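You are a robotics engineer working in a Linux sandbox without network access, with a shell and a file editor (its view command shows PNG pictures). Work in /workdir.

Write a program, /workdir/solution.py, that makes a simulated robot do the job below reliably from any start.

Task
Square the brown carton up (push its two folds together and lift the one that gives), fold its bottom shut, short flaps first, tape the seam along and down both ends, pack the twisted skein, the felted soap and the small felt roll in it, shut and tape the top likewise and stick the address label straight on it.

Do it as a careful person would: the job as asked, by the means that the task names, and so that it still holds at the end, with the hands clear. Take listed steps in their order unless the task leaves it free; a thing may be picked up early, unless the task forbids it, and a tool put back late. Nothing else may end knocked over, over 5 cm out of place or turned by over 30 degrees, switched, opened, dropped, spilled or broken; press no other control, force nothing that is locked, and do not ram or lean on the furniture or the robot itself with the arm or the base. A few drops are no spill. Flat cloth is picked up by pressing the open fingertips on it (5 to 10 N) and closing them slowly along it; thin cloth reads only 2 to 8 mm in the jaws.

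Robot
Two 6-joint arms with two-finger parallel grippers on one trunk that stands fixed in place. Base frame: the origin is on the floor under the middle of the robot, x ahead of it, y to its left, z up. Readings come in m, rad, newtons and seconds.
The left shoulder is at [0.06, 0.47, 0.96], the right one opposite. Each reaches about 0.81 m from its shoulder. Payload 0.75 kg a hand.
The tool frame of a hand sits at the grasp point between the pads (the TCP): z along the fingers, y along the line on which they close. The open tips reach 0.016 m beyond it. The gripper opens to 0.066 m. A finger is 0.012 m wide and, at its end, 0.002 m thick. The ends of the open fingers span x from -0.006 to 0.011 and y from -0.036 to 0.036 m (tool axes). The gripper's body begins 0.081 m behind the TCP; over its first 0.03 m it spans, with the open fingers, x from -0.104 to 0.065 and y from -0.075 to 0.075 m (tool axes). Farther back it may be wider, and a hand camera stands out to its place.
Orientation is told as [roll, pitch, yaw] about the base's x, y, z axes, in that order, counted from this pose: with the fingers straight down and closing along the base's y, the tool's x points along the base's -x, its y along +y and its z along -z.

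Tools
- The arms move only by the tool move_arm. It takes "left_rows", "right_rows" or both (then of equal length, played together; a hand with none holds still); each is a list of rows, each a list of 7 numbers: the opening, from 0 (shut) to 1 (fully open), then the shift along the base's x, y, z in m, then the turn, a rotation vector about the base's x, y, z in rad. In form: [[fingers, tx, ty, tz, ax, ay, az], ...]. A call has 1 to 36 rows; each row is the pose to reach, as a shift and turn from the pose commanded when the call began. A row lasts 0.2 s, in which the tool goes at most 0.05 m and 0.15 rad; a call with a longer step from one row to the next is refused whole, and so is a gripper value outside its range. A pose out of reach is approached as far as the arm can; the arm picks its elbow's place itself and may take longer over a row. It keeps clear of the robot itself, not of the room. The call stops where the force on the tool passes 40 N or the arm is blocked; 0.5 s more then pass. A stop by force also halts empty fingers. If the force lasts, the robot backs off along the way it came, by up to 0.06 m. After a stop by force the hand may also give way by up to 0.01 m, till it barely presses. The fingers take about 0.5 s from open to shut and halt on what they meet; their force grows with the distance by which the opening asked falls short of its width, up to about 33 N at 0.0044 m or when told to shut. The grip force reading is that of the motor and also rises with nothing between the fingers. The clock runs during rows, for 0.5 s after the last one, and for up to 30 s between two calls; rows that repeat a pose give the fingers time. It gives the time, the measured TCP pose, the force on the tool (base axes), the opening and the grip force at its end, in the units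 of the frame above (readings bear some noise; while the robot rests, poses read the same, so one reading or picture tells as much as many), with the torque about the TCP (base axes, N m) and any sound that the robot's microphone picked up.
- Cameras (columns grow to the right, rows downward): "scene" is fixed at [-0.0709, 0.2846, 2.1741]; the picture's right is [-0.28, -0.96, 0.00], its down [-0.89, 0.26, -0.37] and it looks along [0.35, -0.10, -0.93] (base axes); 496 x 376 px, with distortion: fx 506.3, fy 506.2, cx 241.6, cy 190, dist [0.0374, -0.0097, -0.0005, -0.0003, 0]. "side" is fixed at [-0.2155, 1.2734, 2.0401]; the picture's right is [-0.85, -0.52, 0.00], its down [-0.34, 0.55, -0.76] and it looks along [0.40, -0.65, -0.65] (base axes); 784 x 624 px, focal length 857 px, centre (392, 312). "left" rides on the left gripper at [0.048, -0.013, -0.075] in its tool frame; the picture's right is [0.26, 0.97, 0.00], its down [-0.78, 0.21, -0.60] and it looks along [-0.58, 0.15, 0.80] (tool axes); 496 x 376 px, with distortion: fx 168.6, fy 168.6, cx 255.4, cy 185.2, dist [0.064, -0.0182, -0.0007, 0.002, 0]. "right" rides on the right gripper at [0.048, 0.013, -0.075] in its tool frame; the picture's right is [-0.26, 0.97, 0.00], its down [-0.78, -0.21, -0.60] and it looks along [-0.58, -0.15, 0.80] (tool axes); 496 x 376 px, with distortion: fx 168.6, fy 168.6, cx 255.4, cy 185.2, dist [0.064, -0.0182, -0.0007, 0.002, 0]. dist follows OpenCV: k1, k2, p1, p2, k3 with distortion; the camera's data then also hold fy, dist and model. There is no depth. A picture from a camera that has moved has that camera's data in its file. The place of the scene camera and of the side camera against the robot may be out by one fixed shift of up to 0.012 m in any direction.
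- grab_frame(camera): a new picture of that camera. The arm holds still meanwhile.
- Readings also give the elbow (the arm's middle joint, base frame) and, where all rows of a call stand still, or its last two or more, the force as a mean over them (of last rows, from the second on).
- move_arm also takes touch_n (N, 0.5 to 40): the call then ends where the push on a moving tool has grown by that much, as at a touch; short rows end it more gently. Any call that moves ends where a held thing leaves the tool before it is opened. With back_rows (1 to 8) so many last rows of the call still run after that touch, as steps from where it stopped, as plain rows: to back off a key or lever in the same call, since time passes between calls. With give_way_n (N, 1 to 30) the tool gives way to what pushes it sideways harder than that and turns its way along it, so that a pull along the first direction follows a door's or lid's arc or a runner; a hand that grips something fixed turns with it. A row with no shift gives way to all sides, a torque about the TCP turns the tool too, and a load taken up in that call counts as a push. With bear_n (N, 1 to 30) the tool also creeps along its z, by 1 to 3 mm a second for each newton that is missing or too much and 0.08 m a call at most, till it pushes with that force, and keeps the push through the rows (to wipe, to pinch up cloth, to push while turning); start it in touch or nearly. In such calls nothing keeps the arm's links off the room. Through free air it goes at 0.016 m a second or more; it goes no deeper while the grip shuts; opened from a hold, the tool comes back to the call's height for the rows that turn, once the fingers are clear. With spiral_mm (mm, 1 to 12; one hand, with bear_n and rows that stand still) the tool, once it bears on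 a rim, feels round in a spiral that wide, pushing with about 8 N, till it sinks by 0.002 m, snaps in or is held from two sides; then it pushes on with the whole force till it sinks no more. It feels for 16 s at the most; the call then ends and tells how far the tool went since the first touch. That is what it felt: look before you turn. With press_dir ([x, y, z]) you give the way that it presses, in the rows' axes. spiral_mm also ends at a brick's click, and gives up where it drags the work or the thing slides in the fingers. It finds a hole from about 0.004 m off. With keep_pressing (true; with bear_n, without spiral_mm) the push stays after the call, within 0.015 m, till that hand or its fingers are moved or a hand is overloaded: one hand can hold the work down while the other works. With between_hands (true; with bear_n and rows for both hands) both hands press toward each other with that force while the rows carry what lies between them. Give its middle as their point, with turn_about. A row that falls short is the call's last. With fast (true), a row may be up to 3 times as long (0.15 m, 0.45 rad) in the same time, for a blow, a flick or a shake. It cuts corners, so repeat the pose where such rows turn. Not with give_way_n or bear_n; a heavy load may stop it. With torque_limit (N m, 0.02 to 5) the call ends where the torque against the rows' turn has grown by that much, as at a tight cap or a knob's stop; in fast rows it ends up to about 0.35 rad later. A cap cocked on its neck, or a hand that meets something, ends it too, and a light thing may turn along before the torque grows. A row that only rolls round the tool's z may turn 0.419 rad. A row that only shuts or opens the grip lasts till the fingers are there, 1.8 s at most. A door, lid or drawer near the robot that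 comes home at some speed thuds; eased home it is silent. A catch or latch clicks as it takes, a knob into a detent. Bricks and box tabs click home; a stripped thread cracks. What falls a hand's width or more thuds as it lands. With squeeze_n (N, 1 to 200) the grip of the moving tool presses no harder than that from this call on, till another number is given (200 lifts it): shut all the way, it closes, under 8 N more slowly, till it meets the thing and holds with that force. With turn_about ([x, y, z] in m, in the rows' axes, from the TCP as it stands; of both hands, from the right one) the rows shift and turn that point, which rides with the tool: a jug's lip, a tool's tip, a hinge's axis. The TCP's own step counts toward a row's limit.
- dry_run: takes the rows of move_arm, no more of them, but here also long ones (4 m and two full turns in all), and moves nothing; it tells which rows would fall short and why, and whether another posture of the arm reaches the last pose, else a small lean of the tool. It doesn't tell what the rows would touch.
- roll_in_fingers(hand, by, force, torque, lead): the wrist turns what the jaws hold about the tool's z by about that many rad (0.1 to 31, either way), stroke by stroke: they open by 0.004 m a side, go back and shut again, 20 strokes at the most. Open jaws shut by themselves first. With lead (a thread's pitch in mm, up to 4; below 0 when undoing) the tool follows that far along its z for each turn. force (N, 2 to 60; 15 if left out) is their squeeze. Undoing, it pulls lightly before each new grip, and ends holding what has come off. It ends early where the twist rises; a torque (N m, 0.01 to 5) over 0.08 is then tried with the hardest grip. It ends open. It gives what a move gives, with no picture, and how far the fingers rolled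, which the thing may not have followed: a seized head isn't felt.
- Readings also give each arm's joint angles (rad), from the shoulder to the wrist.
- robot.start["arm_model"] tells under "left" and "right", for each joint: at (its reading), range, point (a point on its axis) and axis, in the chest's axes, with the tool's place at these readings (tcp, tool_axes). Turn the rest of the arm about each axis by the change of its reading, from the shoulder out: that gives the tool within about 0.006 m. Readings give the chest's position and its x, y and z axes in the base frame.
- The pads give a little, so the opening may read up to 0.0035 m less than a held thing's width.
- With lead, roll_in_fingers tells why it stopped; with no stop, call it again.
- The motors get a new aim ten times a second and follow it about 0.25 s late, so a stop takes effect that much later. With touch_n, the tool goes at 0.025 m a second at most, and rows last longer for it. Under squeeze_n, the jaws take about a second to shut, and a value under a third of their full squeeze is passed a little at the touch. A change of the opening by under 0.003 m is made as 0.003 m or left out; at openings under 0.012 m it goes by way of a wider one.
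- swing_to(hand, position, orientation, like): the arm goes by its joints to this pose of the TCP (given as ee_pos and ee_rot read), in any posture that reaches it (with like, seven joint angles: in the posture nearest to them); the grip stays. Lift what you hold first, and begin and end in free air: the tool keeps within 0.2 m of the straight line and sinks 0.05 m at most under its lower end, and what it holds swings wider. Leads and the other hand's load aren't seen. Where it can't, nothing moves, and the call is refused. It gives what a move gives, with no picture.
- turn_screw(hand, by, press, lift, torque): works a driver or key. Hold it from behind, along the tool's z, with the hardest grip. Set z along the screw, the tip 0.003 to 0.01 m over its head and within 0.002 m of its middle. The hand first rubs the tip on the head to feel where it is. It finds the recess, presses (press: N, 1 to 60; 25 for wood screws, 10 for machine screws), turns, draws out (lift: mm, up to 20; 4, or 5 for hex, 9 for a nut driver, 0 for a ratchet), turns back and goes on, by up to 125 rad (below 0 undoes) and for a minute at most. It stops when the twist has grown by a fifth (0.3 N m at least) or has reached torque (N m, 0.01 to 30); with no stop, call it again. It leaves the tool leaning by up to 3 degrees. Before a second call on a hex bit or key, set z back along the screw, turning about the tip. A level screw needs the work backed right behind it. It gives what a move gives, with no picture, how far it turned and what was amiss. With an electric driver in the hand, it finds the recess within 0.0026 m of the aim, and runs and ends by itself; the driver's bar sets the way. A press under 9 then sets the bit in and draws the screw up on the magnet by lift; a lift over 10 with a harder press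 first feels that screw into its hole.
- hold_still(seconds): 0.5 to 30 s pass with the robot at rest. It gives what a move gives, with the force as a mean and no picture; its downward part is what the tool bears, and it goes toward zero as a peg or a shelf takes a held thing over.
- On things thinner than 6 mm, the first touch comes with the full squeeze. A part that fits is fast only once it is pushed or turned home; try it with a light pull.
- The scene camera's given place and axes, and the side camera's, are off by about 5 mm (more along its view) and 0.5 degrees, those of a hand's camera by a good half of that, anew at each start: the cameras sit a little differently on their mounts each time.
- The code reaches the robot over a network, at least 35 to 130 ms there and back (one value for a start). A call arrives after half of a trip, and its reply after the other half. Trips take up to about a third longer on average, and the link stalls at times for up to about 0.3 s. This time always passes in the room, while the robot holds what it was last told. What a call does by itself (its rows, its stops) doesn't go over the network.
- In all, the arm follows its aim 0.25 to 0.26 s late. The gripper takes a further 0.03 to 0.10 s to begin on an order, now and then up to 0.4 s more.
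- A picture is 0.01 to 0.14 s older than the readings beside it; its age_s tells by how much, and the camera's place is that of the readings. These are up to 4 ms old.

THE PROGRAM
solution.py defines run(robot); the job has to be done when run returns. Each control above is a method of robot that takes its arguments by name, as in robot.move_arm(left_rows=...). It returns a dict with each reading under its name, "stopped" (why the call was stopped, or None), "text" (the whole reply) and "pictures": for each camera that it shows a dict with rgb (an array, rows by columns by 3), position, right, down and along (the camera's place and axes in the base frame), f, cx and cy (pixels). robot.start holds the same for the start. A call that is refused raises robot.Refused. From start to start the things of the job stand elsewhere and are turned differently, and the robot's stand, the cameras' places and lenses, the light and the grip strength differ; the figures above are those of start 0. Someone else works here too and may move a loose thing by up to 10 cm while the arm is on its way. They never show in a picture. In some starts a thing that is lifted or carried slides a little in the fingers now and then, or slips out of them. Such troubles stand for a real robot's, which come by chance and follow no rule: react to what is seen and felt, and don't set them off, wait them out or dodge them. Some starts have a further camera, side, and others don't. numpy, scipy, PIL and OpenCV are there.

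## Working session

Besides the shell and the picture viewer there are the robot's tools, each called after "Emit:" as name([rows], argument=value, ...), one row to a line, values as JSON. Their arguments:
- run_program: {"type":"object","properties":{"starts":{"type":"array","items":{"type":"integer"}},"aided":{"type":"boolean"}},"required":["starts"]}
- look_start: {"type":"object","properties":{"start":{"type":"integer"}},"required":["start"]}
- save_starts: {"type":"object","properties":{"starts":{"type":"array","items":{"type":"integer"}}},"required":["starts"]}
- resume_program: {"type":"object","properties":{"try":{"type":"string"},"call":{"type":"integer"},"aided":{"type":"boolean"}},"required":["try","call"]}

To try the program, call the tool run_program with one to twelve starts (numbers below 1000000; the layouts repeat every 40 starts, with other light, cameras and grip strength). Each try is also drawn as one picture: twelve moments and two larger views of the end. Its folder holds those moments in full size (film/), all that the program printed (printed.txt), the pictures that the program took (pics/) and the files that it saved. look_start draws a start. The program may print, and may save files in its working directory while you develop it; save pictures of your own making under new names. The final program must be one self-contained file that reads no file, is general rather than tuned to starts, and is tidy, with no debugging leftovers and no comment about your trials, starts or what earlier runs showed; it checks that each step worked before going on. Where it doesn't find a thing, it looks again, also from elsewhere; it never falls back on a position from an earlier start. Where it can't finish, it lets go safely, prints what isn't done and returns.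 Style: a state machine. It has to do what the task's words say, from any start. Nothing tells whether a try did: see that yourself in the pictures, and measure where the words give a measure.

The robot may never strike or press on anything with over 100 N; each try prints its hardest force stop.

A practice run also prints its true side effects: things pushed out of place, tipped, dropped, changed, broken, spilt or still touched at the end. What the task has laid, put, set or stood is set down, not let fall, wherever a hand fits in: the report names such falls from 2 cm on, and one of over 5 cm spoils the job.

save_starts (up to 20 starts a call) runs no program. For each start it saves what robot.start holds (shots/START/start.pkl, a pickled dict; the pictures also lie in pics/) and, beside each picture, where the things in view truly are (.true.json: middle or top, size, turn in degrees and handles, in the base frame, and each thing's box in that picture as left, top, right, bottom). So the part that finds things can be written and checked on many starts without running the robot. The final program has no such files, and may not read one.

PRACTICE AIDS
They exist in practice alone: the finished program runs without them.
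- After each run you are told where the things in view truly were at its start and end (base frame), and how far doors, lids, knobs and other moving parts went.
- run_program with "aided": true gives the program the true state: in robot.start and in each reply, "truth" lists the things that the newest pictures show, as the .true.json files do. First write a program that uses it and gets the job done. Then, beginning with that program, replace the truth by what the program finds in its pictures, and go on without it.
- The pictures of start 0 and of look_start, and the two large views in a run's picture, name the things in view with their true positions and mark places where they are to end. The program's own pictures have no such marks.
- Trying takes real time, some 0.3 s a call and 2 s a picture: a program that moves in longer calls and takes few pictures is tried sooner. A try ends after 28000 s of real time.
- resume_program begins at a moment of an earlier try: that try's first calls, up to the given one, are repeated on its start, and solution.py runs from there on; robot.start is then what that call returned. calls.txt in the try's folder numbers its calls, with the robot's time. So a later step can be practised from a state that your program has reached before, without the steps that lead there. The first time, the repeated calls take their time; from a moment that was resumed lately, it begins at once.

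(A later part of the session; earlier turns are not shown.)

View /workdir/tmp/ew1.png

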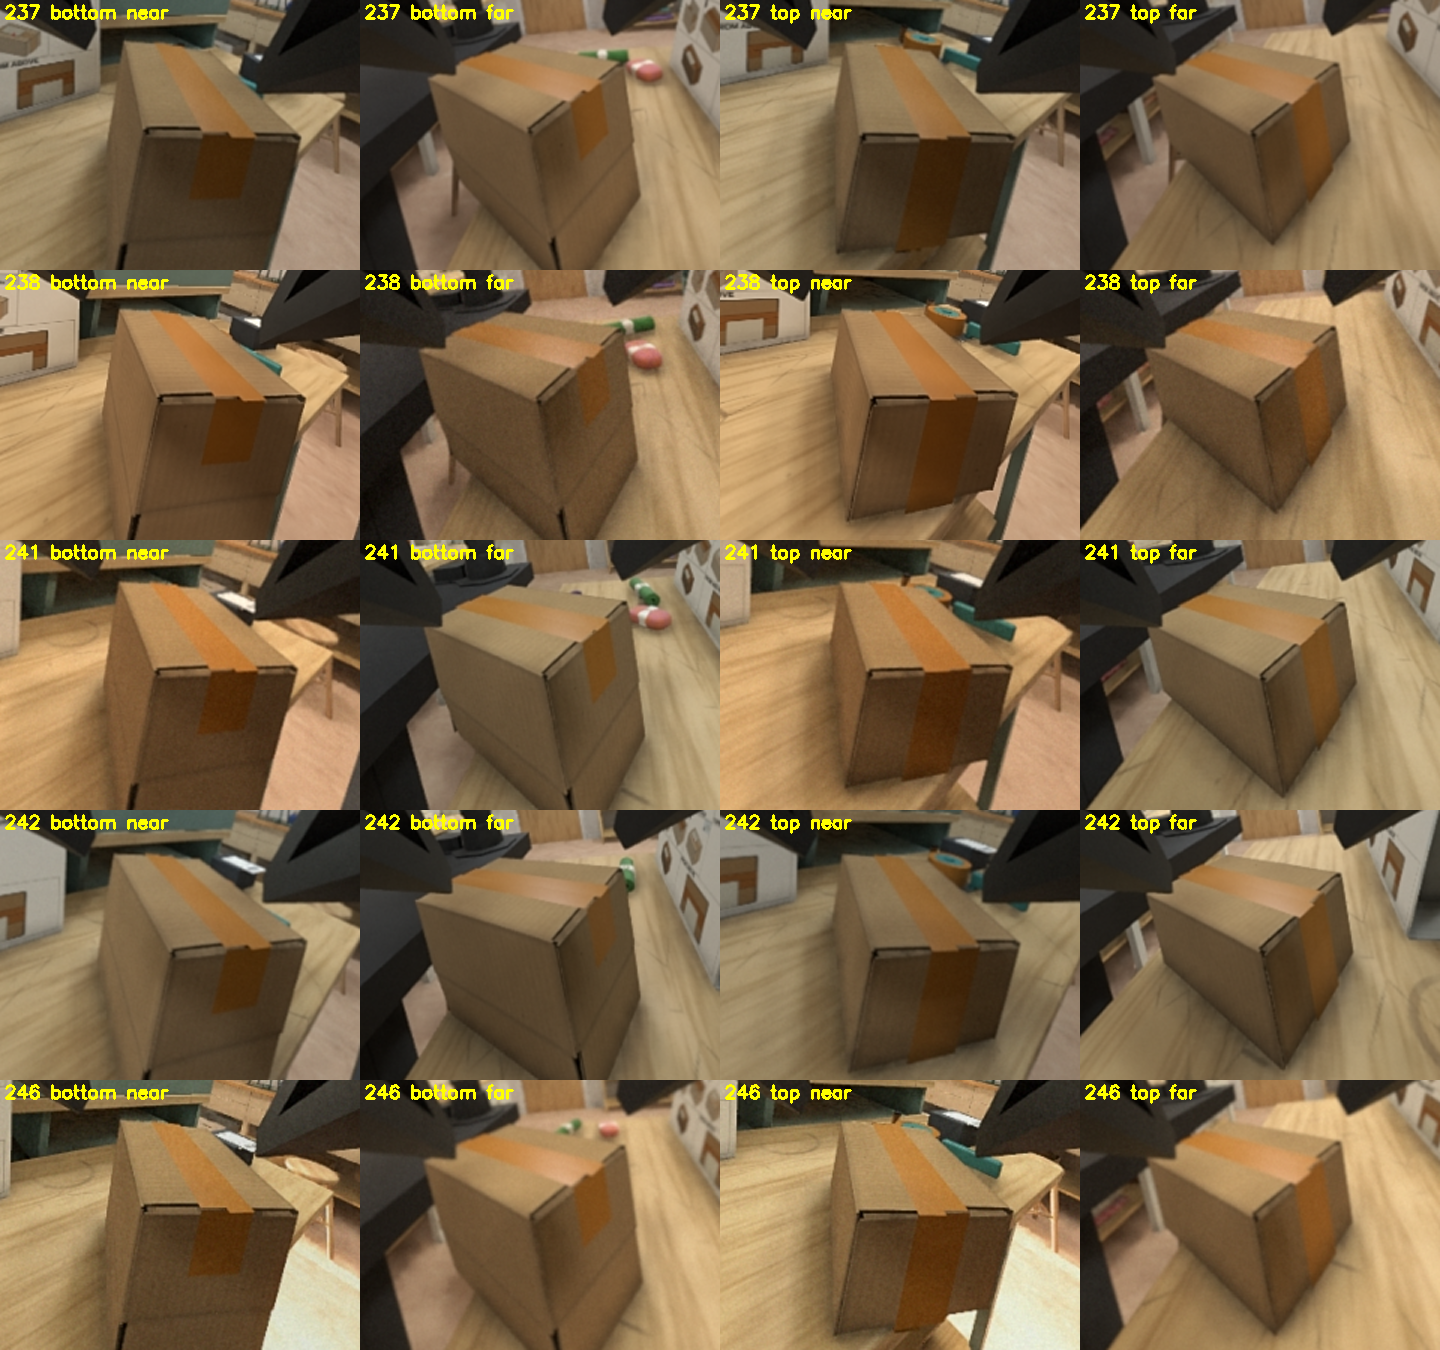

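View /workdir/tmp/ew2.png

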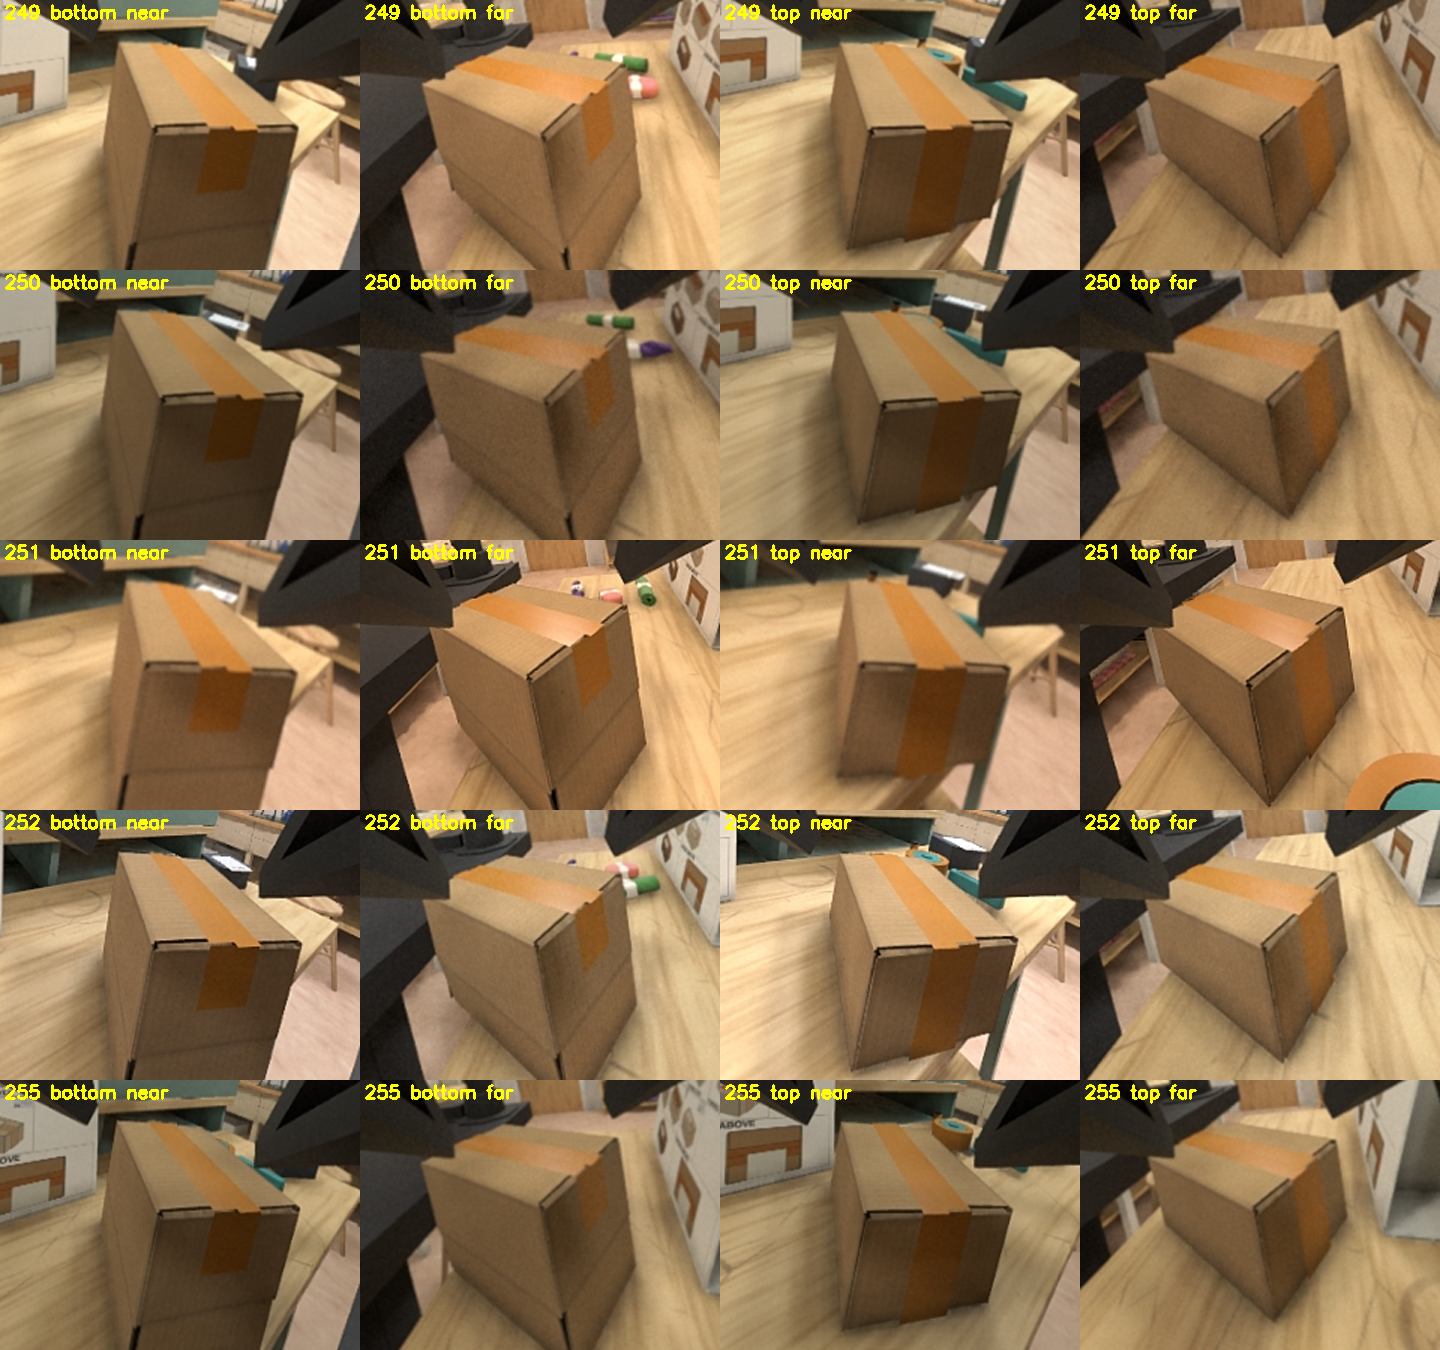

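```bash
cd /workdir && cmp solution.py tmp/final_193.py && echo identical && python3 -m py_compile solution.py && echo compiles && wc -l solution.py && grep -nE "open\(|\.truth|\"truth\"|'truth'|imwrite|\.save\(|pickle|np\.load" solution.py | head
```

```text
identical
compiles
2391 solution.py
```

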